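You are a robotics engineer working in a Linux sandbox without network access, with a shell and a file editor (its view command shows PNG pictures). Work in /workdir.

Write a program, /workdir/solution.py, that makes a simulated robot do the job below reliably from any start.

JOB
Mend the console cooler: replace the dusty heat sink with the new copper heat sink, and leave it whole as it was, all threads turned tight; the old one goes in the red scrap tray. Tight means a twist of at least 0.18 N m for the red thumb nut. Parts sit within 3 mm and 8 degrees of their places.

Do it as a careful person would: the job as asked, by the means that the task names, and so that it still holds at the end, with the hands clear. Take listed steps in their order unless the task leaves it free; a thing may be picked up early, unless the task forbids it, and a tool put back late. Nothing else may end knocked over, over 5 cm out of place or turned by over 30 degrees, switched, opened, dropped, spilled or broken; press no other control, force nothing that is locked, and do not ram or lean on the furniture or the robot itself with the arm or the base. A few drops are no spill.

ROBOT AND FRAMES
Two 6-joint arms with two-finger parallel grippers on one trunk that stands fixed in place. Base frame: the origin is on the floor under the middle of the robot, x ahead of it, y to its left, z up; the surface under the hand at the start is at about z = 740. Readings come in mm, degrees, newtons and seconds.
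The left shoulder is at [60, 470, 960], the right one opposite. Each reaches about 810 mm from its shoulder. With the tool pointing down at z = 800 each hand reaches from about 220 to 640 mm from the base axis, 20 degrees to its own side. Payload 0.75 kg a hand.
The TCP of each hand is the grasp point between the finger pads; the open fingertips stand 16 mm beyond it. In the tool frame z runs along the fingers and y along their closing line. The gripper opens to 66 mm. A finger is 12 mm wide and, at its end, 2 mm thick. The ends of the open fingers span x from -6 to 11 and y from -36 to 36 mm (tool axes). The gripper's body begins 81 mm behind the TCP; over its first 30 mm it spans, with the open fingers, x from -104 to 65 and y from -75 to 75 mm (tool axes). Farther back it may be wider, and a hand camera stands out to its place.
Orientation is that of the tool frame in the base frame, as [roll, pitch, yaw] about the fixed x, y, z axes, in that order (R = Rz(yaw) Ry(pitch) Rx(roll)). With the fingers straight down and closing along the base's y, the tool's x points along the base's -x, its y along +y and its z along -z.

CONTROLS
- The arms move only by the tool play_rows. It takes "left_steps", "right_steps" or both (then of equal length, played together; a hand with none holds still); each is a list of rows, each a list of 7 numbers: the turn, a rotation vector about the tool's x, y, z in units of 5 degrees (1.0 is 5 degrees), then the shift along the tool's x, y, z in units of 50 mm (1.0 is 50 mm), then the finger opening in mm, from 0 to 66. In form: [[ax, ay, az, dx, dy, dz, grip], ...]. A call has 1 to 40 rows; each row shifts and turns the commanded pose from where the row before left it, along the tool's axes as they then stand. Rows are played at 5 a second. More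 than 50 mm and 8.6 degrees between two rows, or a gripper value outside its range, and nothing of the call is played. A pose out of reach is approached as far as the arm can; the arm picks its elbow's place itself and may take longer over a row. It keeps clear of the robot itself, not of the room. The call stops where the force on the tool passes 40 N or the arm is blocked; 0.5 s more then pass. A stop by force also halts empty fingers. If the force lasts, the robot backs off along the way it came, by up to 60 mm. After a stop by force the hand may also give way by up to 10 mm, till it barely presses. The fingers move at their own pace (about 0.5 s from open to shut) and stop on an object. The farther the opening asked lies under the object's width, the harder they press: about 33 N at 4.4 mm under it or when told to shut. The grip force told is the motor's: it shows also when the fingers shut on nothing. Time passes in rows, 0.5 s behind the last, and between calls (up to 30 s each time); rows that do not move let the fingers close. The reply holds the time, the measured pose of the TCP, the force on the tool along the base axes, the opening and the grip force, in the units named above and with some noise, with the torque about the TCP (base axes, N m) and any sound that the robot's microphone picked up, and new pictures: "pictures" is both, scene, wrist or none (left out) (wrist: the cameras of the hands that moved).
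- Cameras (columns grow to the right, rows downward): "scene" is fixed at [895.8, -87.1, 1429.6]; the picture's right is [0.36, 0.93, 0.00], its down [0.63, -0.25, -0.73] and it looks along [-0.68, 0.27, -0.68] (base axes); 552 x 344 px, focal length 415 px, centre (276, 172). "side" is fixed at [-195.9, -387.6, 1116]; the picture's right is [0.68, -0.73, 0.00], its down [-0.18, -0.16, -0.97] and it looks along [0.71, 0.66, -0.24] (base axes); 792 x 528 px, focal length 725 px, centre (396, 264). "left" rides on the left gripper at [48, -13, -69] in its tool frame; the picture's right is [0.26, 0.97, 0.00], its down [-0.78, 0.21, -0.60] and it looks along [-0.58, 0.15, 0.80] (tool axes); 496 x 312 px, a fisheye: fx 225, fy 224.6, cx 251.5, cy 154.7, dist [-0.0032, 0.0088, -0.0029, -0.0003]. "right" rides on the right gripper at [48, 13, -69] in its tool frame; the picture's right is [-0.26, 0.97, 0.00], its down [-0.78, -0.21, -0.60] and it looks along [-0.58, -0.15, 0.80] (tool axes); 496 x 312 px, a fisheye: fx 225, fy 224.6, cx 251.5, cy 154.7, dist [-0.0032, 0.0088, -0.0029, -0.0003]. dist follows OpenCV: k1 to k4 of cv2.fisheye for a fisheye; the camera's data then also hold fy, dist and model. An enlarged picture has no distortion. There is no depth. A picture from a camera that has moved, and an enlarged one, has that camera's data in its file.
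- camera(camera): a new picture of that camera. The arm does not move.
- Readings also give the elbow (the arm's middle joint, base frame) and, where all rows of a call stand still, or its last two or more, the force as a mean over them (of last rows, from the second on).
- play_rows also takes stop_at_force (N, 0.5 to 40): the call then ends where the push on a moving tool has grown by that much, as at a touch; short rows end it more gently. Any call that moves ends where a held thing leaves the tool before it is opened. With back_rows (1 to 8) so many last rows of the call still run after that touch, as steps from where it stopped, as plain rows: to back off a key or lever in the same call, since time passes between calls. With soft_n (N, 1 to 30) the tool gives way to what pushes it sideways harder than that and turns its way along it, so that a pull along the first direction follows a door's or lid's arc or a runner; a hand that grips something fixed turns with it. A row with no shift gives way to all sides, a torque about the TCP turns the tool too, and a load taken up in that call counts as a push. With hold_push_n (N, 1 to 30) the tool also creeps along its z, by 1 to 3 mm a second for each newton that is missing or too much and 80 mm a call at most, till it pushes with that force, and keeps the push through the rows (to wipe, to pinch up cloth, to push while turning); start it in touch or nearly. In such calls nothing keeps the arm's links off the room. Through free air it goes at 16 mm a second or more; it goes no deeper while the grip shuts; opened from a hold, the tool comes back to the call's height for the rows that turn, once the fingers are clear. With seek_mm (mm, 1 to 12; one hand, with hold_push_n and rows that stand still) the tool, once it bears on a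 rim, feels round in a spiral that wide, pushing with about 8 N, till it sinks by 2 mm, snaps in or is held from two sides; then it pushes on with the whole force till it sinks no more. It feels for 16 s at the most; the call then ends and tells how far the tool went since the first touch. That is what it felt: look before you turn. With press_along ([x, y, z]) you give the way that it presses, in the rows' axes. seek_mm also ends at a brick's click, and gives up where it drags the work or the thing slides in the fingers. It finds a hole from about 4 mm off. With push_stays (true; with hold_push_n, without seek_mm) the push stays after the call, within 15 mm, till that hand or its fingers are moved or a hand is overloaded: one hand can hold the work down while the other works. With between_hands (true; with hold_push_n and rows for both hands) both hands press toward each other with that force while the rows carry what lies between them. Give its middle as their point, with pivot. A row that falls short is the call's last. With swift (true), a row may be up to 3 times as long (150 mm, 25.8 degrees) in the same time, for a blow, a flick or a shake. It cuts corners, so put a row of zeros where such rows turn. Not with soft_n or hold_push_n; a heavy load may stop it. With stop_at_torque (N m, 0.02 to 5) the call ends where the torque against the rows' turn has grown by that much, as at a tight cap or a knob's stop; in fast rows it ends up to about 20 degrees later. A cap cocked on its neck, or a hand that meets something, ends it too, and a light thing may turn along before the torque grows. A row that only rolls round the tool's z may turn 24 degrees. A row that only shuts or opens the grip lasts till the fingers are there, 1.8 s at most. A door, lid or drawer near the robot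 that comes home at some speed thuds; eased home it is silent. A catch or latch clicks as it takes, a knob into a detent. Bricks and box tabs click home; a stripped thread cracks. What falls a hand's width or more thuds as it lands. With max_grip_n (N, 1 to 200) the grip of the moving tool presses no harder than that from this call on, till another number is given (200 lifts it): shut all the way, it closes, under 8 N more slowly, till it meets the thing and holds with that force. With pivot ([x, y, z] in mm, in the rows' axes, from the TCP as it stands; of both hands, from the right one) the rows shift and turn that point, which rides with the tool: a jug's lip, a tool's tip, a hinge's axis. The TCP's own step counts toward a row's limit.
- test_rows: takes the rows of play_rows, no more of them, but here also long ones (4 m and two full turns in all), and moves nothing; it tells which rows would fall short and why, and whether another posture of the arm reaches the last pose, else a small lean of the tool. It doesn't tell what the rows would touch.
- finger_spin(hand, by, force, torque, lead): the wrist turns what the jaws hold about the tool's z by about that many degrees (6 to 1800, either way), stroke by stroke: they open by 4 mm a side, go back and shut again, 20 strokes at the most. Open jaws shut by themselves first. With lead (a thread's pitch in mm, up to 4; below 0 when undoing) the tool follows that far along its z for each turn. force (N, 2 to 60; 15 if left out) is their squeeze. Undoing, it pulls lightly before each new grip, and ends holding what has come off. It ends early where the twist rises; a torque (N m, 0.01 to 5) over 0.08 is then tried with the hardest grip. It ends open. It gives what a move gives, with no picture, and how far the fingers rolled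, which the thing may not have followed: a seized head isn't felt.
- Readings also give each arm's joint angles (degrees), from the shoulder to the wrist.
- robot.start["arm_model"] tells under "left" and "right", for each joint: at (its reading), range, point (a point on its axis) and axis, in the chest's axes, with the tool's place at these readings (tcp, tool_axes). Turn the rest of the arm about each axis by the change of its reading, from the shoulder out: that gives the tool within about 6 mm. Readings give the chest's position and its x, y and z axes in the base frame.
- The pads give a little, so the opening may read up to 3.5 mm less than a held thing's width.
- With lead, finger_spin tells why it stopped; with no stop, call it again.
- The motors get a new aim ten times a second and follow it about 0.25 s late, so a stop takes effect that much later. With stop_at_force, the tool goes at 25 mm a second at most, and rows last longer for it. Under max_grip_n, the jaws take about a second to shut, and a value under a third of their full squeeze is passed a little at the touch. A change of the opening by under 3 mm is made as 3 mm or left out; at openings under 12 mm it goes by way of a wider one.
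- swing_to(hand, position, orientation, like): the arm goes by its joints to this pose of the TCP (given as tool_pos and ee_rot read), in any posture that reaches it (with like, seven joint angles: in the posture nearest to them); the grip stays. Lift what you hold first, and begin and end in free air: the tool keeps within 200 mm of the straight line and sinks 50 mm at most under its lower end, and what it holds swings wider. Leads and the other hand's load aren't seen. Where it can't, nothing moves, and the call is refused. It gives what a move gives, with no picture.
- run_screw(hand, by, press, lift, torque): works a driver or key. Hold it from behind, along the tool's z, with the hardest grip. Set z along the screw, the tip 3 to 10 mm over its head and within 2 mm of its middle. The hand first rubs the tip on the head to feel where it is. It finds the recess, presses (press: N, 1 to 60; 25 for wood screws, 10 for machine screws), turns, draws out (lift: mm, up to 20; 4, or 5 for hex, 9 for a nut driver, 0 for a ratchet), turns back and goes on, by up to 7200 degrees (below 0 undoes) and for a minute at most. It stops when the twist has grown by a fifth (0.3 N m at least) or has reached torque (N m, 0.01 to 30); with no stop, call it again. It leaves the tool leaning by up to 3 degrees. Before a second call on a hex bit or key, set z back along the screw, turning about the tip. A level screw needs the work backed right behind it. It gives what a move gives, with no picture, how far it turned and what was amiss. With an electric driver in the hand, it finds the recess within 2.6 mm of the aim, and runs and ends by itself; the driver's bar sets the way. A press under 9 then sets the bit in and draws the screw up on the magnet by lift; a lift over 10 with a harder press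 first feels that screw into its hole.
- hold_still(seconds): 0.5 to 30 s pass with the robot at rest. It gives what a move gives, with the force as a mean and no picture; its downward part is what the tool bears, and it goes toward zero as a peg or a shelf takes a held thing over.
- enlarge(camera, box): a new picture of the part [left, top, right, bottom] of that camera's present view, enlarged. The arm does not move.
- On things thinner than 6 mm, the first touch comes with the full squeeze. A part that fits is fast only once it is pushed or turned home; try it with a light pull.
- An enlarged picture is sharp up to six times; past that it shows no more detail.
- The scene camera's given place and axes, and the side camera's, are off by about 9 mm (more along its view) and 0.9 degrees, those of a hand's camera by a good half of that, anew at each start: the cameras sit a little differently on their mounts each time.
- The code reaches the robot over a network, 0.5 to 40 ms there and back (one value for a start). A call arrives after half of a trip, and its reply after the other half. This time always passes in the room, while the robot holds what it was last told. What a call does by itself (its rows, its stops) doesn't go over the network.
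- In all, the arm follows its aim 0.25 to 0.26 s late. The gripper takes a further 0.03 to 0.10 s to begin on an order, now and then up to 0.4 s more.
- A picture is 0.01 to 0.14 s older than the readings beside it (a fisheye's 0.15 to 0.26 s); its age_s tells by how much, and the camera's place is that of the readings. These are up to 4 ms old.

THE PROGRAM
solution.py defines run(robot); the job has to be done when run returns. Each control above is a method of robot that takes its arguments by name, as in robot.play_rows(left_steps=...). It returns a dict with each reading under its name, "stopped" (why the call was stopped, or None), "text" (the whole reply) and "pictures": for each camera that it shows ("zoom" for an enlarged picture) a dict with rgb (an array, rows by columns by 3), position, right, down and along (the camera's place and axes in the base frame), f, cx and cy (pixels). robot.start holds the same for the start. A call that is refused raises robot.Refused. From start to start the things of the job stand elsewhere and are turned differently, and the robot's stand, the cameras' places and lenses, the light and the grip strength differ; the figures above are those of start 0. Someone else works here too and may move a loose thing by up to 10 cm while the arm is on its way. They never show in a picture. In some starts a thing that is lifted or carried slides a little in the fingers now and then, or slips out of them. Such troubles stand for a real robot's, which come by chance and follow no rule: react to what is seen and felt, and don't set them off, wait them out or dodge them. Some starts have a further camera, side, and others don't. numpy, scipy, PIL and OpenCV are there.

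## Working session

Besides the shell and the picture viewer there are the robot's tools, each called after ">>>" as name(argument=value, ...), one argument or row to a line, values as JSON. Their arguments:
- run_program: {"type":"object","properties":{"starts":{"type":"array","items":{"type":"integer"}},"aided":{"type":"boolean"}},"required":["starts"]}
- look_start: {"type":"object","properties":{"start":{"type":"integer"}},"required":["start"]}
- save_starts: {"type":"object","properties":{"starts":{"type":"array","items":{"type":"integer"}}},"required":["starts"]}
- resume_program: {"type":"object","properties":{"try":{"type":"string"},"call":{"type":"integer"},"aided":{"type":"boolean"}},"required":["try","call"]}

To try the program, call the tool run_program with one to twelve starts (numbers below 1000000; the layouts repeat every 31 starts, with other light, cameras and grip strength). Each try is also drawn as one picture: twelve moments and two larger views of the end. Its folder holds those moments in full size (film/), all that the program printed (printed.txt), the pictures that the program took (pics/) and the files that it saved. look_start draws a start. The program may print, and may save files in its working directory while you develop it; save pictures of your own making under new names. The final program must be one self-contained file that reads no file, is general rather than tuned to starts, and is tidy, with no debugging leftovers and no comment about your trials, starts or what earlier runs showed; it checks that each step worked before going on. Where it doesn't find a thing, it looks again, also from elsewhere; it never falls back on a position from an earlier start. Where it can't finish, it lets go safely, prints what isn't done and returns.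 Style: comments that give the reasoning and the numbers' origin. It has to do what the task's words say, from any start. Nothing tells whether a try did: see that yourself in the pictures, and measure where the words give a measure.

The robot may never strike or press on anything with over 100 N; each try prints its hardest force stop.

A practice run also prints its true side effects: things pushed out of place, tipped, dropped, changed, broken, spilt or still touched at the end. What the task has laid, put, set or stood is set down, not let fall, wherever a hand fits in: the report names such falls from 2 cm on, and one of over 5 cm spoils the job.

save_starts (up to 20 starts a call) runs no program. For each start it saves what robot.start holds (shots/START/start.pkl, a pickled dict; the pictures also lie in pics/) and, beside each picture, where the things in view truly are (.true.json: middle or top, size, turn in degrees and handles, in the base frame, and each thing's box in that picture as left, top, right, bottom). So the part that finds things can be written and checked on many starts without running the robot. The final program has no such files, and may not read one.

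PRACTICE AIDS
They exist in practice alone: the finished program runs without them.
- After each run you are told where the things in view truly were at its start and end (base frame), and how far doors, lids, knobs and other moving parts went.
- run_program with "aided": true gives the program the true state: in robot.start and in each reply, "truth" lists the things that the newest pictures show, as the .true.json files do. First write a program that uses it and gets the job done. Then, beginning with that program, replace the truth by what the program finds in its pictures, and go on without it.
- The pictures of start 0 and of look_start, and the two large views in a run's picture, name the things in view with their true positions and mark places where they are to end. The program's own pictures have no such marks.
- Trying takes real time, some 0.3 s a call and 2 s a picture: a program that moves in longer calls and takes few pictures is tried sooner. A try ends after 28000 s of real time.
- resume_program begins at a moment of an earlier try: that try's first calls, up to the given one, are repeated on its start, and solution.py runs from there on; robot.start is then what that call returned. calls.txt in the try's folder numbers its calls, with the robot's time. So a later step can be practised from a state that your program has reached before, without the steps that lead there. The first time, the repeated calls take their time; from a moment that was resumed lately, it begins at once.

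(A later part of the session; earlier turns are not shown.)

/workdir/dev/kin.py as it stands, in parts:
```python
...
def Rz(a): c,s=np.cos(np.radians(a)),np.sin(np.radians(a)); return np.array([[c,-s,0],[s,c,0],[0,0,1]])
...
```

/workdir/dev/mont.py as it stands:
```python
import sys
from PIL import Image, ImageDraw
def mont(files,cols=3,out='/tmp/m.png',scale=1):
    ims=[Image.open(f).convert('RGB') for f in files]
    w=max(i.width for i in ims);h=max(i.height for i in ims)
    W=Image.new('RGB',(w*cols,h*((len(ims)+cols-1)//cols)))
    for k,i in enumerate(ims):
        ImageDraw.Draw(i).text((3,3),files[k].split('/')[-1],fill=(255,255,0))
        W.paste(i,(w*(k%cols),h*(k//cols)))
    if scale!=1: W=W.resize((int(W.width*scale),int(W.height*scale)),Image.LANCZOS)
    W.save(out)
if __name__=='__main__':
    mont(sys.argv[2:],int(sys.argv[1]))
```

```bash
cd /workdir; python3 -c "
import pickle,numpy as np
np.set_printoptions(precision=2,suppress=True,linewidth=170)
log,steps=pickle.load(open('runs/004_start0/log.pkl','rb'))
for j,q,qm,F,T,ja in steps:
    print(j,'%.2f %.2f'%(q[j],qm[j]),qm-q,F,T)
"; cd runs/004_start0/pics; python3 ../../../dev/mont.py 3 *zoom.png
```

```text
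0 -49.28 -49.39 [-0.11  1.16 -0.6   0.16  0.32 -0.11] [7.2, -8.5, 0.2] [0.16, 0.15, 0.03]
0 -49.03 -49.26 [-0.24  1.18 -0.67  0.16  0.37  0.12] [6.6, -7.0, -0.1] [0.1, 0.13, 0.03]
0 -48.78 -48.88 [-0.1   1.07 -0.47  0.1   0.2   0.22] [5.6, -5.1, -1.5] [-0.05, -0.14, -0.01]
0 -48.53 -48.70 [-0.17  1.04 -0.47  0.1   0.23  0.1 ] [2.1, -4.0, -2.0] [-0.08, -0.16, -0.02]
0 -48.28 -48.35 [-0.07  1.06 -0.49  0.1   0.23  0.25] [4.7, -5.0, -1.6] [-0.08, -0.13, 0.01]
0 -48.03 -48.02 [ 0.    1.03 -0.48  0.08  0.39  0.38] [3.8, -4.3, -3.2] [-0.11, -0.18, -0.02]
0 -48.28 -48.02 [ 0.26  1.02 -0.5   0.08  0.42  0.18] [3.6, -3.8, -1.8] [0.0, -0.11, -0.03]
0 -48.53 -48.30 [ 0.23  1.03 -0.44  0.04  0.13  0.11] [9.5, -9.8, -0.8] [0.15, 0.15, 0.06]
0 -48.78 -48.63 [ 0.15  0.96 -0.32  0.18  0.1   0.15] [1.2, -1.7, -2.5] [-0.21, -0.11, 0.0]
0 -49.03 -48.80 [ 0.22  0.97 -0.4   0.22  0.39  0.06] [-0.7, 1.8, -4.1] [-0.25, -0.14, -0.01]
0 -49.28 -49.12 [ 0.16  0.95 -0.23  0.18  0.02  0.06] [8.7, -9.3, 0.6] [0.12, 0.21, -0.01]
0 -49.53 -49.20 [ 0.33  0.98 -0.21  0.25  0.05  0.16] [3.7, -2.3, -3.0] [-0.12, -0.19, 0.0]
0 -49.78 -49.44 [ 0.34  0.94 -0.23  0.25  0.11  0.12] [3.6, -4.0, -1.8] [-0.03, -0.1, -0.03]
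0 -50.03 -49.69 [ 0.34  0.96 -0.3   0.24  0.16  0.07] [1.6, -1.8, -1.4] [-0.1, -0.21, -0.03]
0 -50.28 -49.97 [ 0.31  0.93 -0.25  0.24  0.14  0.09] [3.7, -3.0, -1.4] [-0.04, -0.14, -0.01]
0 -50.53 -50.38 [ 0.14  0.82 -0.09  0.18  0.01  0.09] [3.2, -3.6, -1.5] [-0.1, -0.19, -0.02]
0 -50.78 -50.63 [ 0.15  0.85 -0.13  0.18  0.02 -0.05] [3.1, -2.9, -1.2] [0.0, -0.11, -0.03]
0 -51.03 -50.82 [ 0.21  0.84 -0.2   0.18  0.1  -0.04] [2.7, -2.5, -2.3] [-0.13, -0.17, 0.0]
0 -50.78 -50.82 [-0.04  0.84 -0.21  0.18  0.12  0.06] [0.2, 1.1, -2.3] [-0.07, -0.19, -0.01]
0 -50.53 -50.80 [-0.27  0.81 -0.19  0.18  0.12  0.18] [6.0, -6.7, -0.7] [0.09, 0.01, -0.05]
0 -50.28 -50.43 [-0.15  0.85 -0.27  0.18  0.16  0.15] [2.3, -3.1, -1.5] [0.0, -0.07, 0.01]
0 -50.03 -50.25 [-0.22  0.83 -0.21  0.18  0.13  0.13] [5.0, -5.1, -0.1] [0.19, 0.06, -0.03]
0 -49.78 -50.08 [-0.3   0.86 -0.26  0.18  0.15  0.1 ] [4.2, -5.8, 0.9] [0.2, 0.04, 0.01]
0 -49.53 -49.84 [-0.31  0.77 -0.15  0.18  0.11  0.04] [3.5, -4.4, -1.3] [0.05, -0.08, -0.04]
0 -49.28 -49.50 [-0.22  0.8  -0.24  0.18  0.19  0.08] [5.8, -6.8, -1.2] [0.06, -0.01, -0.03]
0 -49.03 -49.26 [-0.24  0.8  -0.23  0.18  0.17  0.01] [5.1, -5.4, 0.2] [0.23, 0.07, -0.04]
0 -49.53 -49.40 [ 0.13  0.76 -0.16  0.18  0.14 -0.12] [2.8, -3.1, -1.4] [0.03, -0.11, -0.05]
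1 28.34 28.85 [ 0.1   0.51 -0.19  0.12  0.08 -0.13] [4.3, -5.1, 0.9] [0.22, 0.06, -0.02]
1 28.59 28.81 [-0.1   0.22 -0.14  0.16  0.3  -0.14] [-1.5, 2.0, -1.2] [-0.02, 0.01, 0.03]
1 28.84 28.81 [-0.1  -0.03 -0.14  0.16  0.3  -0.14] [-0.5, 0.8, -0.1] [0.0, 0.04, -0.04]
1 29.09 28.91 [-0.06 -0.18 -0.25  0.12  0.09 -0.09] [2.5, -3.3, 2.7] [0.16, 0.21, 0.02]
1 29.34 29.09 [-0.06 -0.25 -0.17  0.28  0.21 -0.04] [-4.9, 6.1, -0.3] [-0.22, -0.07, 0.03]
1 29.59 29.38 [-0.08 -0.2  -0.22  0.24  0.25 -0.05] [-3.9, 4.8, 0.5] [0.02, -0.07, -0.03]
1 29.34 29.50 [-0.05  0.16 -0.25  0.22  0.31 -0.02] [-6.6, 5.8, -1.0] [-0.12, -0.21, -0.01]
1 29.09 29.42 [-0.06  0.34 -0.19  0.2   0.45 -0.02] [-3.6, 4.2, -0.7] [0.12, 0.0, 0.0]
1 28.84 29.42 [-0.07  0.58 -0.2   0.22  0.33 -0.04] [-2.8, 3.7, -2.6] [-0.13, -0.23, -0.02]
1 28.59 29.44 [-0.1   0.85 -0.26  0.28  0.45 -0.08] [0.9, -1.1, -3.7] [-0.12, -0.21, 0.02]
1 28.34 29.39 [-0.08  1.05 -0.21  0.22  0.37 -0.05] [1.5, -0.6, -3.1] [-0.08, -0.01, 0.01]
1 28.09 29.37 [-0.06  1.29 -0.18  0.2   0.5  -0.02] [1.4, -0.6, -4.1] [-0.2, -0.14, 0.02]
1 27.84 29.27 [-0.07  1.43 -0.29  0.24  0.43 -0.04] [4.0, -5.5, -2.5] [0.17, 0.06, -0.02]
1 27.59 29.04 [-0.08  1.45 -0.27  0.26  0.49 -0.15] [2.1, -1.9, -4.5] [-0.12, -0.21, 0.0]
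1 27.34 28.64 [-0.06  1.3  -0.25  0.18  0.44 -0.01] [3.4, -2.4, -3.7] [0.09, -0.04, 0.01]
1 27.09 28.33 [-0.06  1.25 -0.27  0.18  0.27 -0.01] [6.5, -7.8, -1.8] [0.22, 0.08, 0.0]
1 26.84 28.24 [-0.04  1.4  -0.25  0.21  0.2   0.  ] [5.6, -5.7, -3.5] [0.0, -0.09, -0.02]
1 26.59 27.89 [-0.05  1.3  -0.31  0.17  0.38  0.01] [7.7, -8.1, -1.6] [0.19, 0.06, -0.03]
1 26.84 27.65 [-0.06  0.82 -0.26  0.17  0.08  0.  ] [3.5, -3.6, -1.0] [0.02, -0.15, 0.0]
1 27.09 27.65 [-0.08  0.56 -0.17  0.25 -0.07 -0.05] [3.1, -3.5, -0.2] [-0.14, -0.08, -0.04]
1 27.34 27.62 [-0.06  0.28 -0.21  0.21  0.28 -0.01] [-1.4, 2.5, -0.9] [-0.01, 0.01, 0.0]
1 27.59 27.64 [-0.06  0.05 -0.23  0.21  0.29 -0.02] [-2.2, 1.1, 1.2] [0.1, 0.09, 0.03]
1 27.84 27.58 [-0.04 -0.26 -0.09  0.17 -0.01  0.01] [3.8, -3.3, 2.3] [0.13, 0.12, 0.03]
1 28.09 27.65 [-0.09 -0.44 -0.05  0.23 -0.04 -0.05] [-1.2, 1.4, 2.7] [0.15, 0.01, -0.03]
1 28.34 28.13 [-0.08 -0.21 -0.01  0.18  0.21 -0.03] [-4.0, 7.0, -0.3] [-0.19, -0.13, 0.03]
1 28.59 28.13 [-0.06 -0.46 -0.03  0.17 -0.13 -0.  ] [1.6, -1.4, 2.8] [0.12, 0.19, 0.03]
1 28.09 28.12 [-0.05  0.03 -0.13  0.16  0.48 -0.09] [-6.0, 6.6, -2.3] [-0.22, -0.14, -0.01]
2 77.02 76.52 [-0.05  0.1  -0.5   0.16  0.53 -0.1 ] [0.2, -0.3, 0.9] [0.14, 0.17, 0.01]
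2 77.27 76.69 [-0.08  0.11 -0.58  0.18  0.22 -0.12] [4.1, -5.1, 3.2] [0.13, 0.2, 0.05]
2 77.52 76.86 [-0.05  0.07 -0.66  0.1   0.15  0.02] [1.8, -2.6, 3.0] [0.14, 0.01, -0.03]
2 77.77 77.14 [-0.05  0.09 -0.63  0.2   0.14  0.1 ] [2.6, -2.1, 2.5] [-0.06, 0.05, 0.04]
2 78.02 77.66 [-0.06  0.06 -0.36  0.22  0.01  0.07] [2.5, -3.2, 2.4] [0.12, 0.0, 0.01]
2 78.27 77.73 [-0.07  0.05 -0.54  0.22 -0.04  0.07] [2.0, -3.2, 3.1] [0.0, -0.11, 0.0]
2 78.02 77.83 [-0.02  0.08 -0.19  0.2  -0.04  0.22] [-0.8, 0.2, 0.4] [-0.11, -0.16, -0.05]
2 77.77 77.72 [-0.05  0.13 -0.05  0.22  0.39  0.18] [-6.6, 7.9, -1.9] [-0.15, -0.21, 0.0]
2 77.52 77.48 [-0.01  0.09 -0.04  0.16  0.08  0.25] [-0.3, -0.1, 1.3] [0.27, 0.08, -0.03]
2 77.27 77.40 [-0.03  0.12  0.13  0.23  0.21  0.21] [-6.4, 6.6, -2.8] [-0.12, -0.24, -0.01]
2 77.02 76.59 [-0.03  0.19 -0.43  0.21  0.59  0.22] [-7.0, 7.9, -1.2] [-0.12, -0.21, -0.02]
2 76.77 76.65 [-0.01  0.18 -0.12  0.37  0.42  0.19] [-5.6, 4.6, -1.1] [0.05, 0.15, -0.01]
2 76.52 76.59 [-0.    0.21  0.07  0.31  0.38  0.22] [-4.3, 5.4, -0.6] [0.23, 0.09, -0.04]
2 76.27 76.50 [-0.02  0.09  0.23  0.35  0.3   0.19] [-6.1, 6.9, -2.3] [-0.01, -0.14, -0.02]
2 76.02 76.06 [-0.03  0.22  0.04  0.37  0.46  0.18] [-6.0, 6.7, -2.2] [0.11, -0.07, -0.03]
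2 75.77 75.72 [ 0.01  0.25 -0.05  0.27  0.48  0.24] [-5.9, 6.2, -2.6] [-0.06, -0.14, -0.04]
2 75.52 75.43 [-0.01  0.28 -0.09  0.31  0.47  0.21] [-5.6, 5.6, -1.0] [0.07, -0.04, -0.04]
2 75.27 74.99 [ 0.02  0.25 -0.28  0.23  0.5   0.26] [-6.0, 7.6, -2.2] [-0.05, -0.15, -0.07]
2 75.52 74.99 [-0.01  0.22 -0.53  0.31  0.46  0.21] [-2.6, 3.9, 0.0] [0.23, 0.09, -0.07]
2 75.77 75.14 [-0.01  0.24 -0.63  0.23  0.35  0.23] [-2.9, 2.1, -1.7] [-0.12, -0.21, -0.05]
2 76.02 75.20 [ 0.01  0.26 -0.82  0.23  0.27  0.25] [2.8, -2.8, 3.1] [0.26, 0.08, 0.0]
2 76.27 75.38 [-0.01  0.25 -0.89  0.21  0.25  0.23] [2.7, -4.1, 2.1] [0.18, 0.03, -0.02]
2 76.52 75.72 [-0.    0.25 -0.8   0.31  0.2   0.12] [2.9, -3.7, 1.8] [-0.08, -0.1, 0.02]
2 76.77 76.21 [ 0.01  0.3  -0.56  0.17  0.14  0.17] [-0.8, 1.0, 1.2] [-0.05, -0.17, -0.04]
2 77.02 76.41 [ 0.01  0.22 -0.61  0.14  0.17  0.17] [3.9, -4.9, 1.7] [0.17, 0.04, 0.01]
2 77.27 76.60 [-0.02  0.23 -0.67  0.19  0.18  0.24] [3.9, -4.4, 2.0] [0.12, -0.04, -0.04]
2 76.77 76.61 [ 0.02  0.23 -0.15  0.1   0.22  0.3 ] [-3.7, 5.4, -1.7] [-0.21, -0.1, 0.03]
3 0.50 0.35 [-0.    0.25 -0.16 -0.15  0.03  0.21] [2.3, -3.3, 1.5] [0.11, 0.2, 0.06]
3 1.00 0.95 [ 0.01  0.2  -0.08 -0.05 -0.05  0.17] [0.5, -0.3, 0.4] [0.03, 0.14, 0.01]
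3 1.50 1.40 [ 0.02  0.3  -0.33 -0.1   0.51  0.18] [-1.8, 2.7, 0.0] [0.06, 0.16, 0.03]
3 2.00 2.09 [-0.    0.28 -0.3   0.09  0.39 -0.01] [-2.6, 2.9, 0.3] [-0.1, 0.03, 0.0]
3 2.50 2.69 [-0.01  0.25 -0.29  0.19  0.35 -0.06] [-1.0, 0.7, -0.6] [-0.01, 0.09, 0.02]
3 3.00 3.20 [ 0.03  0.27 -0.34  0.2   0.36  0.07] [-0.7, 2.0, 0.2] [0.03, 0.1, 0.07]
3 2.50 3.06 [ 0.02  0.26 -0.32  0.56  0.34  0.08] [-2.5, 2.9, 0.1] [0.06, -0.02, -0.01]
3 2.00 2.63 [-0.    0.24 -0.28  0.63  0.27 -0.04] [-1.4, 1.3, -0.7] [0.11, -0.02, -0.03]
3 1.50 2.11 [-0.03  0.27 -0.33  0.61  0.29 -0.05] [-1.2, 2.5, -0.6] [0.14, -0.03, 0.0]
3 1.00 1.65 [-0.03  0.32 -0.44  0.65  0.43 -0.04] [-1.8, 2.6, -0.3] [0.24, 0.08, -0.02]
3 0.50 1.24 [-0.11  0.26 -0.33  0.74  0.17 -0.12] [1.8, -0.8, 1.3] [0.24, 0.1, -0.04]
3 0.00 0.18 [-0.07  0.29 -0.34  0.18  0.3   0.08] [0.1, -0.4, 1.2] [0.18, 0.09, 0.01]
3 -0.50 -0.02 [-0.07  0.32 -0.37  0.48  0.2   0.14] [1.5, -0.7, 0.8] [0.21, 0.07, 0.02]
3 -1.00 -0.50 [-0.08  0.3  -0.38  0.5   0.44 -0.15] [-2.7, 3.0, -0.7] [0.06, -0.11, 0.0]
3 -1.50 -1.20 [-0.11  0.28 -0.36  0.3   0.19 -0.1 ] [-0.3, 0.3, -0.5] [0.06, 0.01, -0.02]
3 -2.00 -1.43 [-0.07  0.29 -0.35  0.57  0.21  0.  ] [-0.4, 0.1, -1.5] [0.01, -0.1, 0.0]
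3 -2.50 -1.91 [-0.1   0.27 -0.42  0.59  0.51 -0.11] [-4.8, 6.0, -0.5] [0.07, -0.05, -0.02]
3 -3.00 -2.26 [-0.07  0.29 -0.46  0.74  0.4   0.02] [-1.5, 1.0, 0.8] [0.21, 0.05, -0.06]
3 -2.50 -2.40 [-0.08  0.38 -0.63  0.1   0.46  0.04] [-1.1, 2.9, 0.6] [-0.09, 0.04, 0.02]
3 -2.00 -1.78 [-0.07  0.39 -0.62  0.22  0.25 -0.01] [1.0, -1.9, 1.1] [0.07, 0.1, -0.01]
3 -1.50 -1.41 [-0.06  0.35 -0.55  0.09  0.21  0.  ] [-3.5, 3.9, 0.5] [-0.22, -0.07, 0.01]
3 -1.00 -0.97 [-0.06  0.27 -0.44  0.03  0.24 -0.01] [-2.5, 2.9, -0.1] [-0.21, -0.06, 0.01]
3 -0.50 -0.56 [-0.06  0.32 -0.5  -0.06  0.45 -0.01] [-3.9, 4.4, -1.4] [-0.26, -0.08, 0.0]
3 0.00 0.12 [-0.1   0.3  -0.51  0.12  0.36 -0.23] [2.1, -3.6, 1.7] [0.15, 0.21, 0.0]
3 0.50 0.72 [-0.07  0.36 -0.53  0.22  0.28 -0.15] [4.1, -3.2, 1.2] [0.16, 0.2, 0.06]
3 1.00 1.10 [-0.06  0.3  -0.46  0.1   0.24 -0.13] [-0.9, 1.4, 0.1] [-0.23, -0.06, 0.02]
3 0.00 0.21 [-0.06  0.3  -0.42  0.21  0.22  0.18] [0.7, -1.9, 1.6] [0.15, -0.01, 0.0]
4 75.64 75.58 [-0.01  0.33 -0.39  0.16 -0.06  0.24] [1.2, -3.4, 0.5] [-0.05, -0.15, 0.0]
4 76.14 76.08 [-0.01  0.33 -0.38  0.31 -0.06  0.31] [0.5, 0.0, -0.4] [-0.25, -0.13, 0.02]
4 76.64 76.33 [-0.02  0.29 -0.3   0.26 -0.31  0.12] [-0.5, -0.4, -0.1] [-0.12, -0.19, -0.03]
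4 77.14 77.00 [-0.    0.32 -0.34  0.39 -0.14  0.19] [-2.6, 2.4, -1.2] [-0.22, -0.07, 0.04]
4 77.64 77.49 [-0.01  0.36 -0.38  0.24 -0.15  0.21] [-2.3, 2.0, -0.7] [-0.13, -0.27, 0.01]
4 78.14 77.60 [-0.    0.35 -0.34  0.22 -0.54  0.22] [3.4, -3.6, 1.8] [-0.08, -0.15, -0.01]
4 77.64 77.86 [ 0.01  0.26 -0.24  0.18  0.21  0.24] [-4.0, 4.6, -2.2] [-0.12, -0.22, -0.03]
4 77.14 77.58 [ 0.03  0.31 -0.36  0.16  0.44  0.27] [0.5, -0.3, 0.2] [0.19, 0.05, 0.01]
4 76.64 77.25 [ 0.05  0.34 -0.42  0.14  0.6   0.3 ] [-4.1, 2.7, -0.3] [0.27, 0.05, -0.03]
4 76.14 76.74 [-0.    0.31 -0.3   0.2   0.59  0.24] [-2.5, 3.4, 0.3] [0.21, 0.07, -0.01]
4 75.64 76.10 [ 0.02  0.36 -0.44  0.16  0.46  0.28] [1.4, 0.1, 1.2] [0.24, 0.07, 0.01]
4 75.14 75.43 [ 0.01  0.36 -0.41  0.19  0.29  0.26] [3.7, -4.6, 1.2] [0.22, 0.06, -0.01]
4 74.64 75.04 [ 0.01  0.38 -0.4   0.17  0.4   0.27] [1.3, -2.3, 1.0] [0.25, 0.07, -0.02]
4 74.14 74.50 [ 0.02  0.33 -0.31  0.17  0.36  0.27] [2.1, -2.4, 1.2] [0.22, 0.09, 0.01]
4 73.64 74.19 [ 0.03  0.4  -0.43  0.15  0.55  0.29] [0.3, -0.4, 1.1] [0.21, 0.09, 0.0]
4 73.14 73.62 [ 0.01  0.32 -0.28  0.15  0.48  0.26] [-0.3, 1.6, 0.2] [0.18, 0.04, -0.04]
4 72.64 73.27 [ 0.02  0.3  -0.27  0.13  0.63  0.27] [-0.7, -0.1, 0.5] [0.21, 0.08, -0.02]
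4 72.14 72.44 [ 0.04  0.36 -0.35  0.11  0.3   0.28] [2.1, -3.3, 1.5] [0.14, 0.22, 0.03]
4 72.64 72.42 [ 0.04  0.36 -0.34  0.11 -0.22  0.28] [4.0, -3.8, 1.6] [0.03, 0.12, 0.0]
4 73.14 73.23 [ 0.04  0.34 -0.33  0.21  0.09  0.27] [-2.0, 2.5, -1.3] [-0.23, -0.12, 0.02]
4 73.64 73.79 [ 0.01  0.32 -0.29  0.28  0.15  0.13] [-5.0, 4.1, -1.8] [-0.12, -0.25, -0.01]
4 74.14 74.22 [ 0.05  0.27 -0.26  0.21  0.08  0.19] [-4.8, 5.5, -1.5] [-0.1, -0.2, -0.04]
4 74.64 74.75 [ 0.01  0.33 -0.34  0.21  0.11  0.16] [-3.0, 4.0, -1.3] [-0.14, -0.22, -0.06]
4 75.14 75.05 [ 0.04  0.39 -0.42  0.17 -0.09  0.19] [2.1, -3.5, 0.6] [-0.14, -0.22, -0.01]
4 75.64 75.61 [ 0.04  0.37 -0.37  0.23 -0.03  0.09] [2.4, -3.2, 0.1] [-0.2, -0.07, 0.0]
4 76.14 75.77 [ 0.01  0.32 -0.27  0.26 -0.37  0.04] [3.2, -4.7, -0.3] [-0.12, -0.21, -0.02]
4 75.14 75.32 [ 0.04  0.29 -0.23  0.18  0.18  0.09] [3.2, -4.1, 1.5] [0.22, 0.12, -0.01]
5 36.97 36.87 [ 0.05  0.31 -0.24  0.19  0.17 -0.1 ] [-1.5, 2.6, -1.1] [-0.17, -0.06, 0.02]
5 37.47 37.05 [ 0.03  0.31 -0.25  0.19  0.19 -0.42] [-1.9, 2.4, -1.7] [-0.2, -0.11, 0.03]
5 37.97 37.67 [ 0.04  0.33 -0.29  0.17  0.34 -0.3 ] [-4.6, 6.0, -1.5] [-0.2, -0.12, 0.04]
5 38.47 37.93 [ 0.02  0.3  -0.29  0.24  0.44 -0.54] [-7.4, 7.9, -2.8] [-0.2, -0.08, 0.04]
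5 38.97 38.85 [ 0.03  0.38 -0.4   0.19  0.25 -0.12] [-3.8, 5.5, -1.7] [-0.15, -0.1, -0.04]
5 39.47 39.16 [ 0.03  0.36 -0.38  0.18  0.4  -0.32] [-5.3, 6.6, -1.2] [-0.19, -0.1, 0.03]
5 38.97 39.16 [ 0.03  0.39 -0.43  0.18  0.42  0.19] [-1.1, 0.4, 0.4] [-0.09, -0.01, 0.0]
5 38.47 38.61 [ 0.    0.34 -0.37  0.26  0.34  0.14] [-1.2, 1.3, -1.2] [-0.21, -0.08, 0.03]
5 37.97 38.26 [ 0.03  0.33 -0.35  0.18  0.4   0.29] [-5.6, 5.2, -1.7] [-0.18, -0.14, 0.02]
5 37.47 37.82 [ 0.01  0.35 -0.41  0.24  0.51  0.35] [-5.6, 6.9, -1.2] [-0.18, -0.12, 0.0]
5 36.97 37.25 [ 0.02  0.36 -0.42  0.19  0.3   0.28] [3.5, -4.3, 1.6] [0.17, 0.04, -0.03]
5 36.47 36.99 [ 0.02  0.33 -0.41  0.04  0.3   0.51] [-2.0, 1.3, -0.3] [-0.15, -0.06, 0.0]
5 35.97 36.15 [ 0.    0.38 -0.51  0.1   0.44  0.17] [-3.0, 4.0, -1.2] [-0.2, -0.11, 0.02]
5 35.47 35.86 [ 0.01  0.36 -0.49  0.1   0.43  0.38] [-3.3, 3.4, -0.8] [-0.21, -0.06, 0.0]
5 34.97 35.35 [ 0.    0.34 -0.48  0.1   0.43  0.38] [-4.2, 3.9, -1.3] [-0.22, -0.13, 0.0]
5 34.47 34.76 [ 0.01  0.36 -0.5   0.09  0.44  0.29] [-4.7, 4.4, -1.1] [-0.09, -0.03, -0.02]
5 33.97 34.36 [ 0.01  0.36 -0.5   0.09  0.45  0.39] [-3.6, 4.0, -0.2] [-0.16, -0.06, -0.01]
5 33.47 33.66 [ 0.01  0.37 -0.53  0.09  0.46  0.18] [-0.3, -0.2, -0.4] [-0.1, -0.01, 0.0]
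5 33.97 33.96 [ 0.01  0.36 -0.5   0.09  0.45 -0.01] [1.8, -0.4, 0.8] [-0.08, -0.03, 0.02]
5 34.47 34.36 [ 0.01  0.36 -0.5   0.09  0.45 -0.11] [0.9, -1.3, 1.5] [0.05, 0.07, 0.02]
5 34.97 34.66 [ 0.01  0.36 -0.49  0.09  0.43 -0.31] [1.4, -1.9, 0.8] [0.02, 0.11, 0.01]
5 35.47 35.26 [ 0.01  0.33 -0.44  0.09  0.41 -0.22] [0.7, -1.6, -0.1] [-0.09, -0.03, -0.01]
5 35.97 35.66 [ 0.01  0.33 -0.44  0.1   0.41 -0.32] [-3.0, 3.7, -0.9] [-0.2, -0.15, 0.04]
5 36.47 36.46 [ 0.01  0.35 -0.46  0.1   0.41 -0.01] [-1.6, 3.6, 0.6] [-0.08, 0.03, -0.02]
5 36.97 36.76 [ 0.01  0.35 -0.46  0.1   0.41 -0.21] [2.2, -1.9, 2.0] [0.03, 0.11, 0.03]
5 37.47 37.02 [-0.01  0.38 -0.49  0.17  0.49 -0.45] [1.4, -1.5, 1.0] [0.03, 0.12, 0.02]
5 36.47 36.72 [-0.01  0.38 -0.49  0.16  0.5   0.25] [0.8, -0.6, -0.3] [-0.13, -0.03, -0.04]
```

View /tmp/m.png

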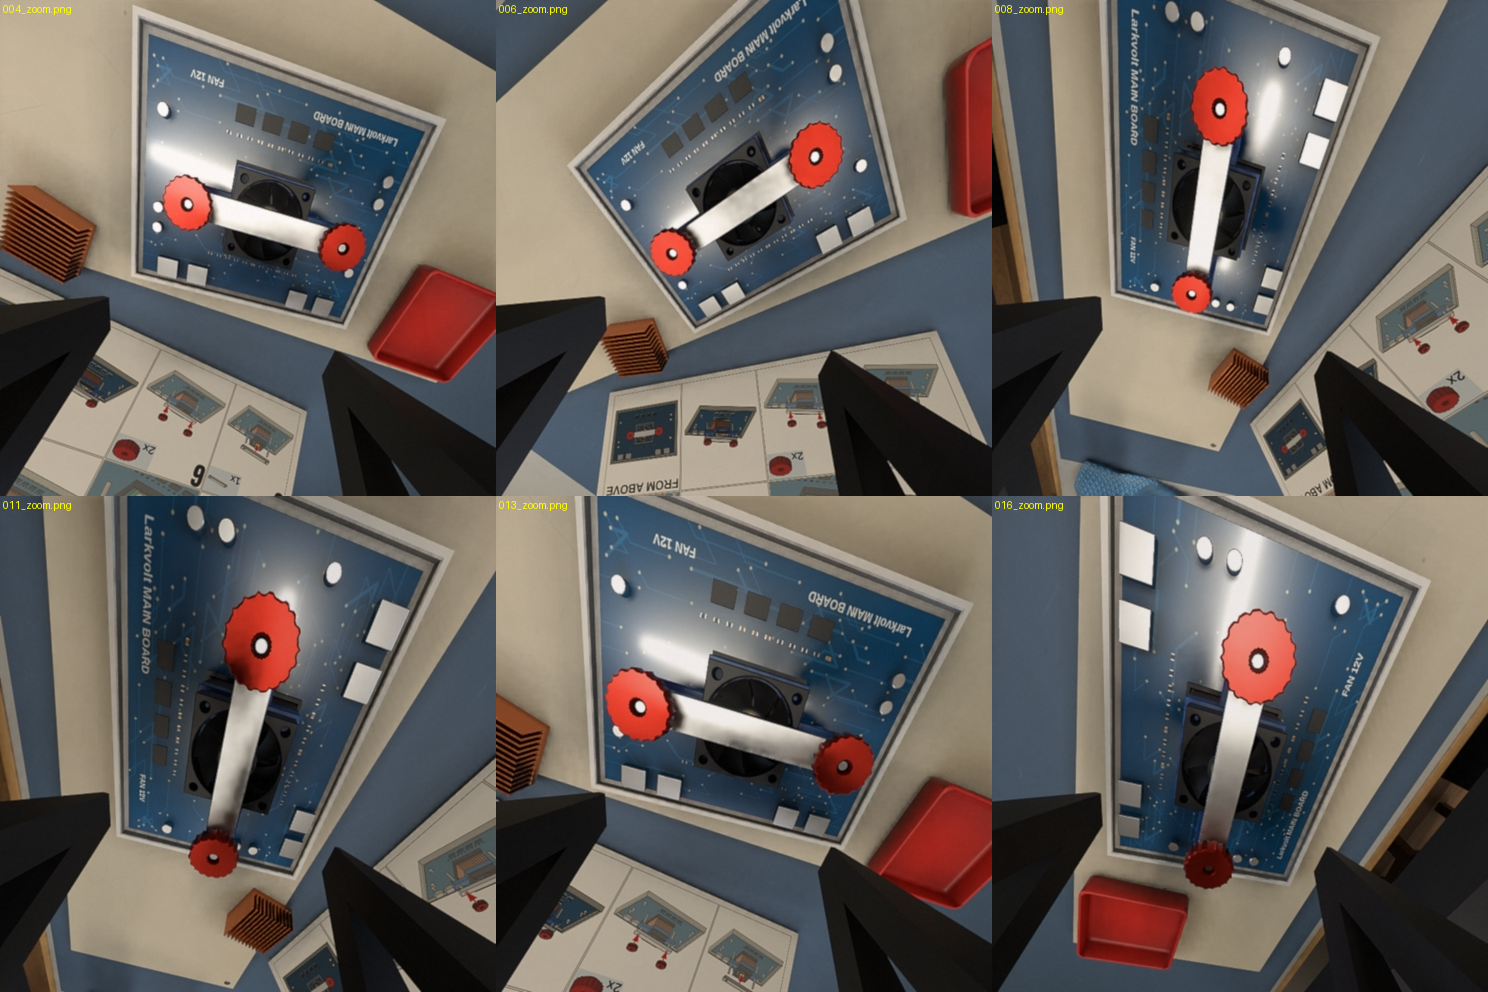

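```bash
cd /workdir; cat > dev/g1.py <<'E'
import pickle,numpy as np,cv2
from kin import *
np.set_printoptions(precision=2,suppress=True,linewidth=170)
log,steps=pickle.load(open('../runs/004_start0/log.pkl','rb'))
z=log[0]['pictures']['zoom']
K=np.array([[z['f'],0,z['cx']],[0,z['f'],z['cy']],[0,0,1]]);print(K)
obj=np.array([[108,-88,0],[-108,-88,0],[-108,78,0],[108,78,0.]])
img=np.array([(133,5),(445,120),(346,327),(133,274.)])
ok,r,t=cv2.solvePnP(obj,img,K,None,flags=cv2.SOLVEPNP_IPPE)
R=cv2.Rodrigues(r)[0]; c=-R.T@t.ravel()
print('cam in console',c, cv2.projectPoints(obj,r,t,K,None)[0].reshape(-1,2)-img)
Rw=Rz(-86); print('cam world',Rw@c+[374,102,0],z['position'])
Rg=np.array([z['right'],z['down'],z['along']]).T
print(np.degrees(Rot.from_matrix(Rw@R.T@Rg.T).as_rotvec()))
for px in ((188,203),(342,247)):
    d=R.T@np.linalg.inv(K)@[*px,1]
    for h in (70,75,80,85): print(h,c+d*(h-c[2])/d[2])
for zz in (-6,):
    s=4; u,v=np.meshgrid(np.arange(-120,120,1/s),np.arange(90,-100,-1/s))
    P=np.stack([u,v,u*0+zz],-1)@R.T+t.ravel(); uv=P[...,:2]/P[...,2:]*z['f']+[z['cx'],z['cy']]
    o=cv2.remap(z['rgb'],uv[...,0].astype('f4'),uv[...,1].astype('f4'),cv2.INTER_CUBIC)
    cv2.imwrite('/tmp/o.png',o[...,::-1])
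E
cd dev; python3 g1.py
```

```text
[[277.8   0.  251.6]
 [  0.  277.8 374.8]
 [  0.    0.    1. ]]
cam in console [-10.44 -44.69 264.94] [[-4.65  4.6 ]
 [ 5.65 -3.39]
 [-3.74  1.26]
 [ 3.03 -1.9 ]]
cam world [328.69 109.3  264.94] [ 354.1   75.3 1049.1]
[-5.36 -3.67 -0.95]
70 [42.87 -7.48 70.  ]
75 [41.5  -8.44 75.  ]
80 [40.13 -9.39 80.  ]
85 [ 38.77 -10.35  85.  ]
70 [-57.4   -7.99  70.  ]
75 [-56.19  -8.93  75.  ]
80 [-54.99  -9.87  80.  ]
85 [-53.78 -10.81  85.  ]
```

View /tmp/o.png

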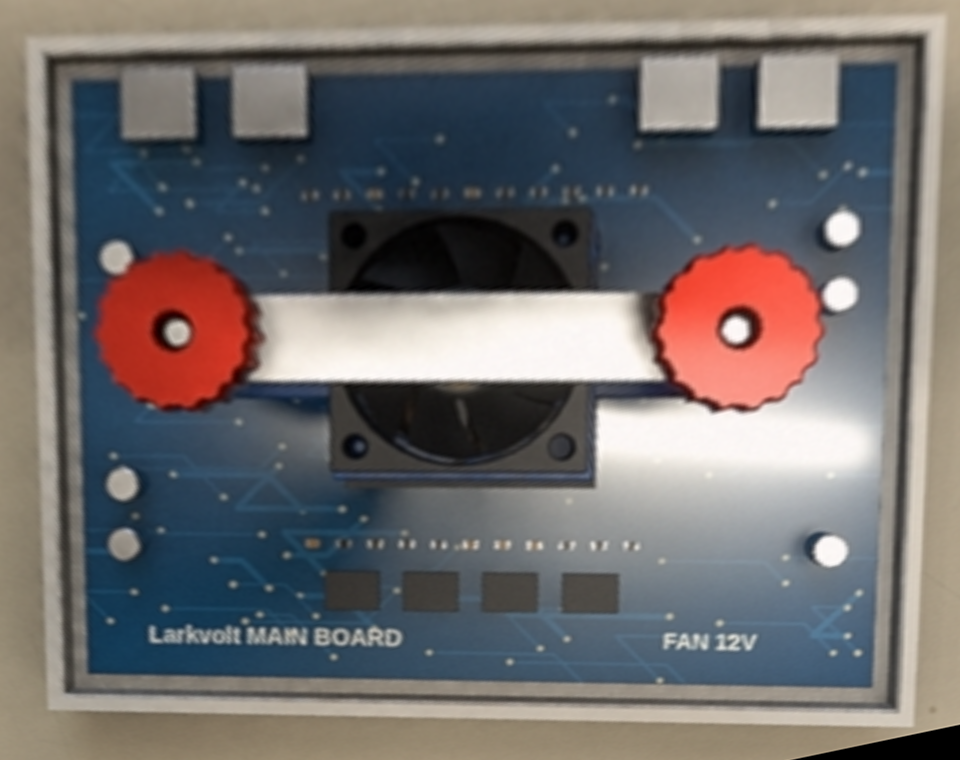

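```bash
cd /workdir; cat > dev/g1.py <<'E'
import pickle,numpy as np,cv2
from kin import *
from scipy.optimize import least_squares
np.set_printoptions(precision=2,suppress=True,linewidth=170)
log,steps=pickle.load(open('../runs/004_start0/log.pkl','rb'))
z=log[0]['pictures']['zoom']
cv2.imwrite('/tmp/o.png',cv2.resize(z['rgb'][...,::-1],None,fx=2.5,fy=2.5,interpolation=cv2.INTER_CUBIC))
K=np.array([[z['f'],0,z['cx']],[0,z['f'],z['cy']],[0,0,1]]);print(K)
obj=np.array([[108,-88,0],[-108,-88,0],[-108,78,0],[108,78,0.]])
img=np.array([(133,5),(445,120),(346,327),(133,274.)])
ok,r,t=cv2.solvePnP(obj,img,K,None,flags=cv2.SOLVEPNP_IPPE)
def res(x):
    o=obj*[1,x[6],1]
    return (cv2.projectPoints(o,x[:3],x[3:6],K,None)[0].reshape(-1,2)-img).ravel()
x=least_squares(res,[*r.ravel(),*t.ravel(),1]).x
print(x,res(x))
r=x[:3];t=x[3:6]
R=cv2.Rodrigues(r)[0]; c=-R.T@t.ravel()
Rw=Rz(-86); print('cam world',Rw@c+[374,102,0],z['position'])
Rg=np.array([z['right'],z['down'],z['along']]).T
print(np.degrees(Rot.from_matrix(Rw@R.T@Rg.T).as_rotvec()))
for px in ((188,203),(342,247)):
    d=R.T@np.linalg.inv(K)@[*px,1]
    for h in (70,75,80,85): print(h,c+d*(h-c[2])/d[2])
E
cd dev; python3 g1.py
```

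```text
[[277.8   0.  251.6]
 [  0.  277.8 374.8]
 [  0.    0.    1. ]]
[   0.38   -3.04   -0.96   11.66 -133.68  231.69    0.99] [ 0.26  0.17  0.36 -0.06 -0.34 -0.51 -0.56  0.28]
cam world [355.11  86.51 266.62] [ 354.1   75.3 1049.1]
[-1.21  1.5  -0.53]
70 [50.79  0.31 70.  ]
75 [49.86 -0.2  75.  ]
80 [48.93 -0.71 80.  ]
85 [48.   -1.23 85.  ]
70 [-49.51   0.41  70.  ]
75 [-47.89  -0.11  75.  ]
80 [-46.27  -0.62  80.  ]
85 [-44.65  -1.14  85.  ]
```

View /tmp/o.png

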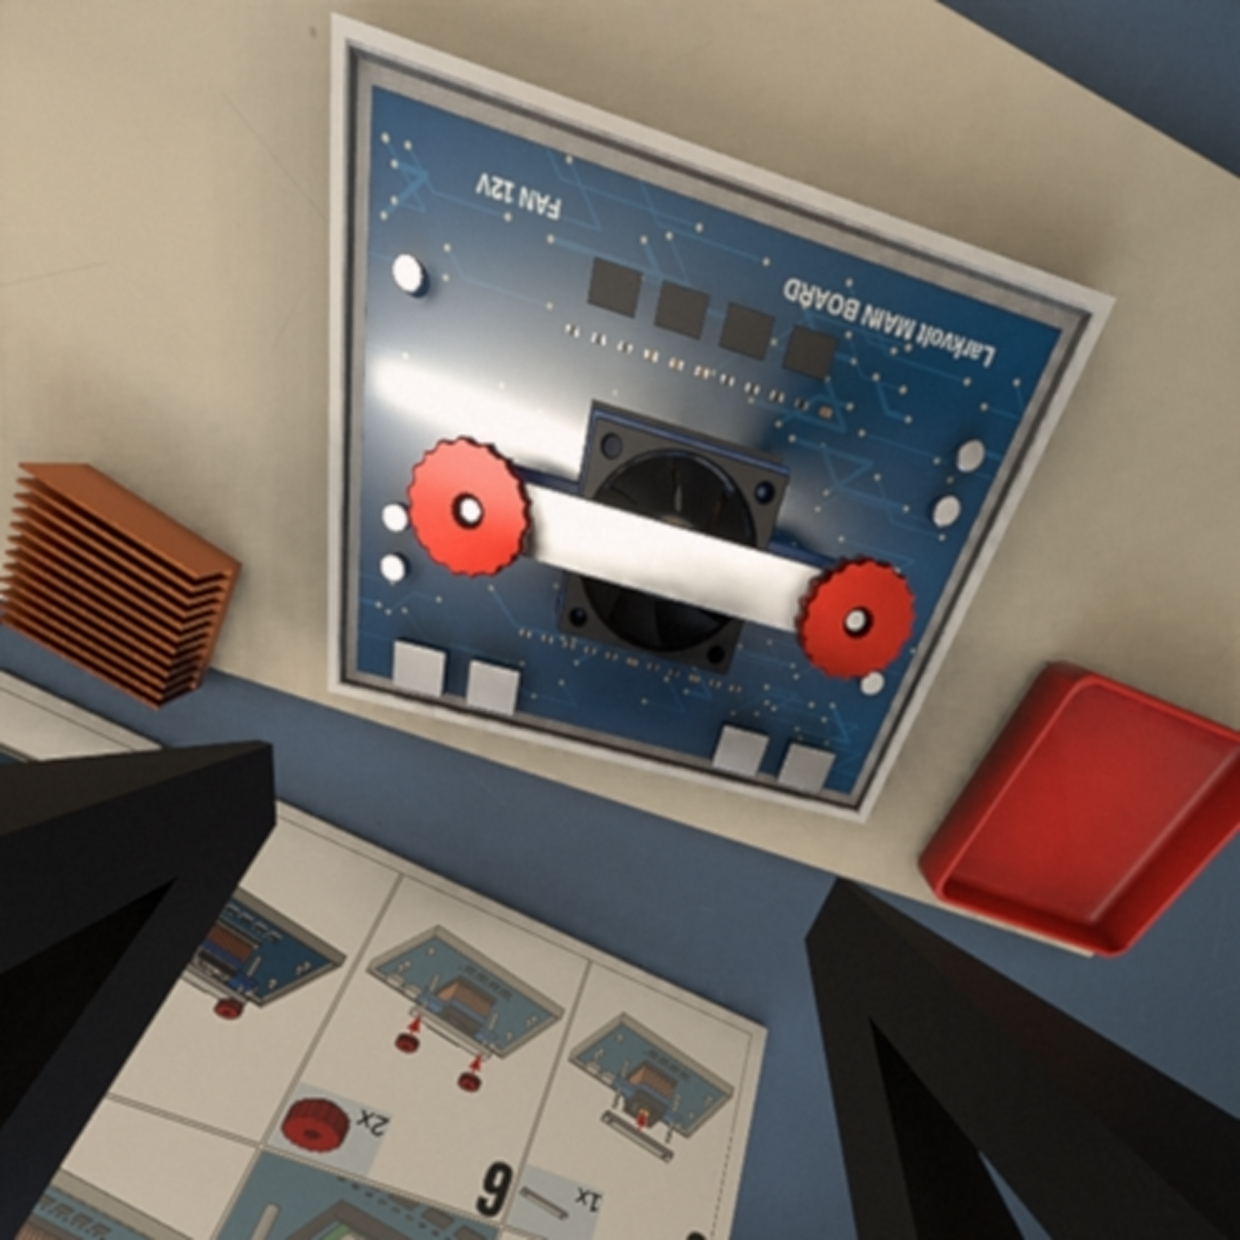

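```bash
cd /workdir; cat >> dev/g1.py <<'E'
x=least_squares(lambda x:res([*x,1]),x[:6]).x
r=x[:3];t=x[3:6];R=cv2.Rodrigues(r)[0]
print('cam',-R.T@t)
for zz in (-4,):
    s=6; u,v=np.meshgrid(np.arange(-120,120,1/s),np.arange(90,-100,-1/s))
    P=np.stack([u,v,u*0+zz],-1)@R.T+t.ravel(); uv=P[...,:2]/P[...,2:]*z['f']+[z['cx'],z['cy']]
    o=cv2.remap(z['rgb'],uv[...,0].astype('f4'),uv[...,1].astype('f4'),cv2.INTER_CUBIC)
    o2=o.copy()
    for a in range(-120,121,10):
        cv2.line(o2,((a+120)*s,0),((a+120)*s,2000),(0,255,0),1); cv2.putText(o,str(a),((a+120)*s,12),0,.4,(255,0,0)); cv2.putText(o2,str(a),((a+120)*s,12),0,.4,(255,0,0))
        cv2.line(o2,(0,(90-a)*s),(2000,(90-a)*s),(0,255,0),1); cv2.putText(o,str(a),(0,(90-a)*s),0,.4,(255,0,0));cv2.putText(o2,str(a),(0,(90-a)*s),0,.4,(255,0,0))
    cv2.imwrite('/tmp/o.png',cv2.addWeighted(o,.75,o2,.25,0)[...,::-1])
E
cd dev; python3 g1.py | tail -1
```

```text
85 [-44.65  -1.14  85.  ]Traceback (most recent call last):
  File "/workdir/dev/g1.py", line 25, in <module>
    x=least_squares(lambda x:res([*x,1]),x[:6]).x
      ~~~~~~~~~~~~~^^^^^^^^^^^^^^^^^^^^^^^^^^^^
    return func(*args, **kwargs)
    vector_fun = VectorFunction(
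        fun_wrapped,
    ...<6 lines>...
        workers=workers
    )
    self._update_fun()
    ~~~~~~~~~~~~~~~~^^
    self.f = self.fun_wrapped(xp_copy(self.x))
             ~~~~~~~~~~~~~~~~^^^^^^^^^^^^^^^^^
    return np.atleast_1d(self.fun(x))
                         ~~~~~~~~^^^
    return self.f(x, *self.args, **self.kwargs)
           ~~~~~~^^^^^^^^^^^^^^^^^^^^^^^^^^^^^^
  File "/workdir/dev/g1.py", line 25, in <lambda>
    x=least_squares(lambda x:res([*x,1]),x[:6]).x
                             ~~~^^^^^^^^
  File "/workdir/dev/g1.py", line 14, in res
    return (cv2.projectPoints(o,x[:3],x[3:6],K,None)[0].reshape(-1,2)-img).ravel()
            ~~~~~~~~~~~~~~~~~^^^^^^^^^^^^^^^^^^^^^^^
cv2.error: OpenCV(4.12.0) :-1: error: (-5:Bad argument) in function 'projectPoints'
> Overload resolution failed:
>  - rvec is not a numpy array, neither a scalar
>  - Expected Ptr<cv::UMat> for argument 'rvec'
```

View /tmp/o.png

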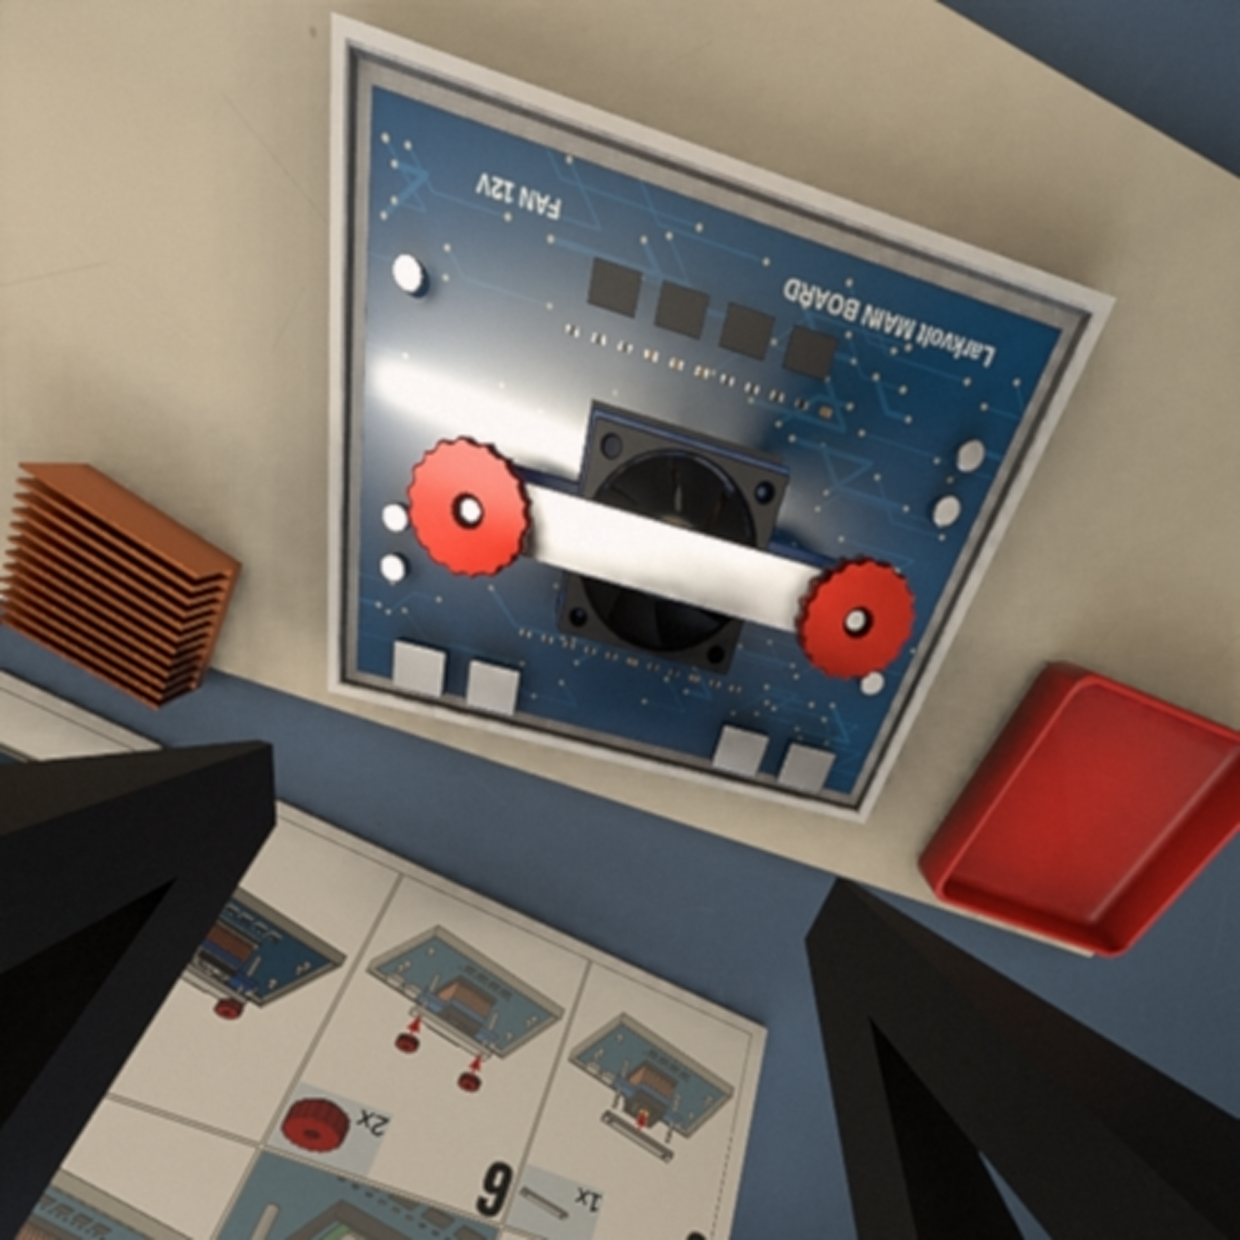

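```bash
cd /workdir/dev; sed -i 's/res(\[\*x,1\])/res(np.array([*x,1]))/' g1.py; python3 g1.py | tail -1
```

```text
cam [ 13.24 -21.59 267.65]
```

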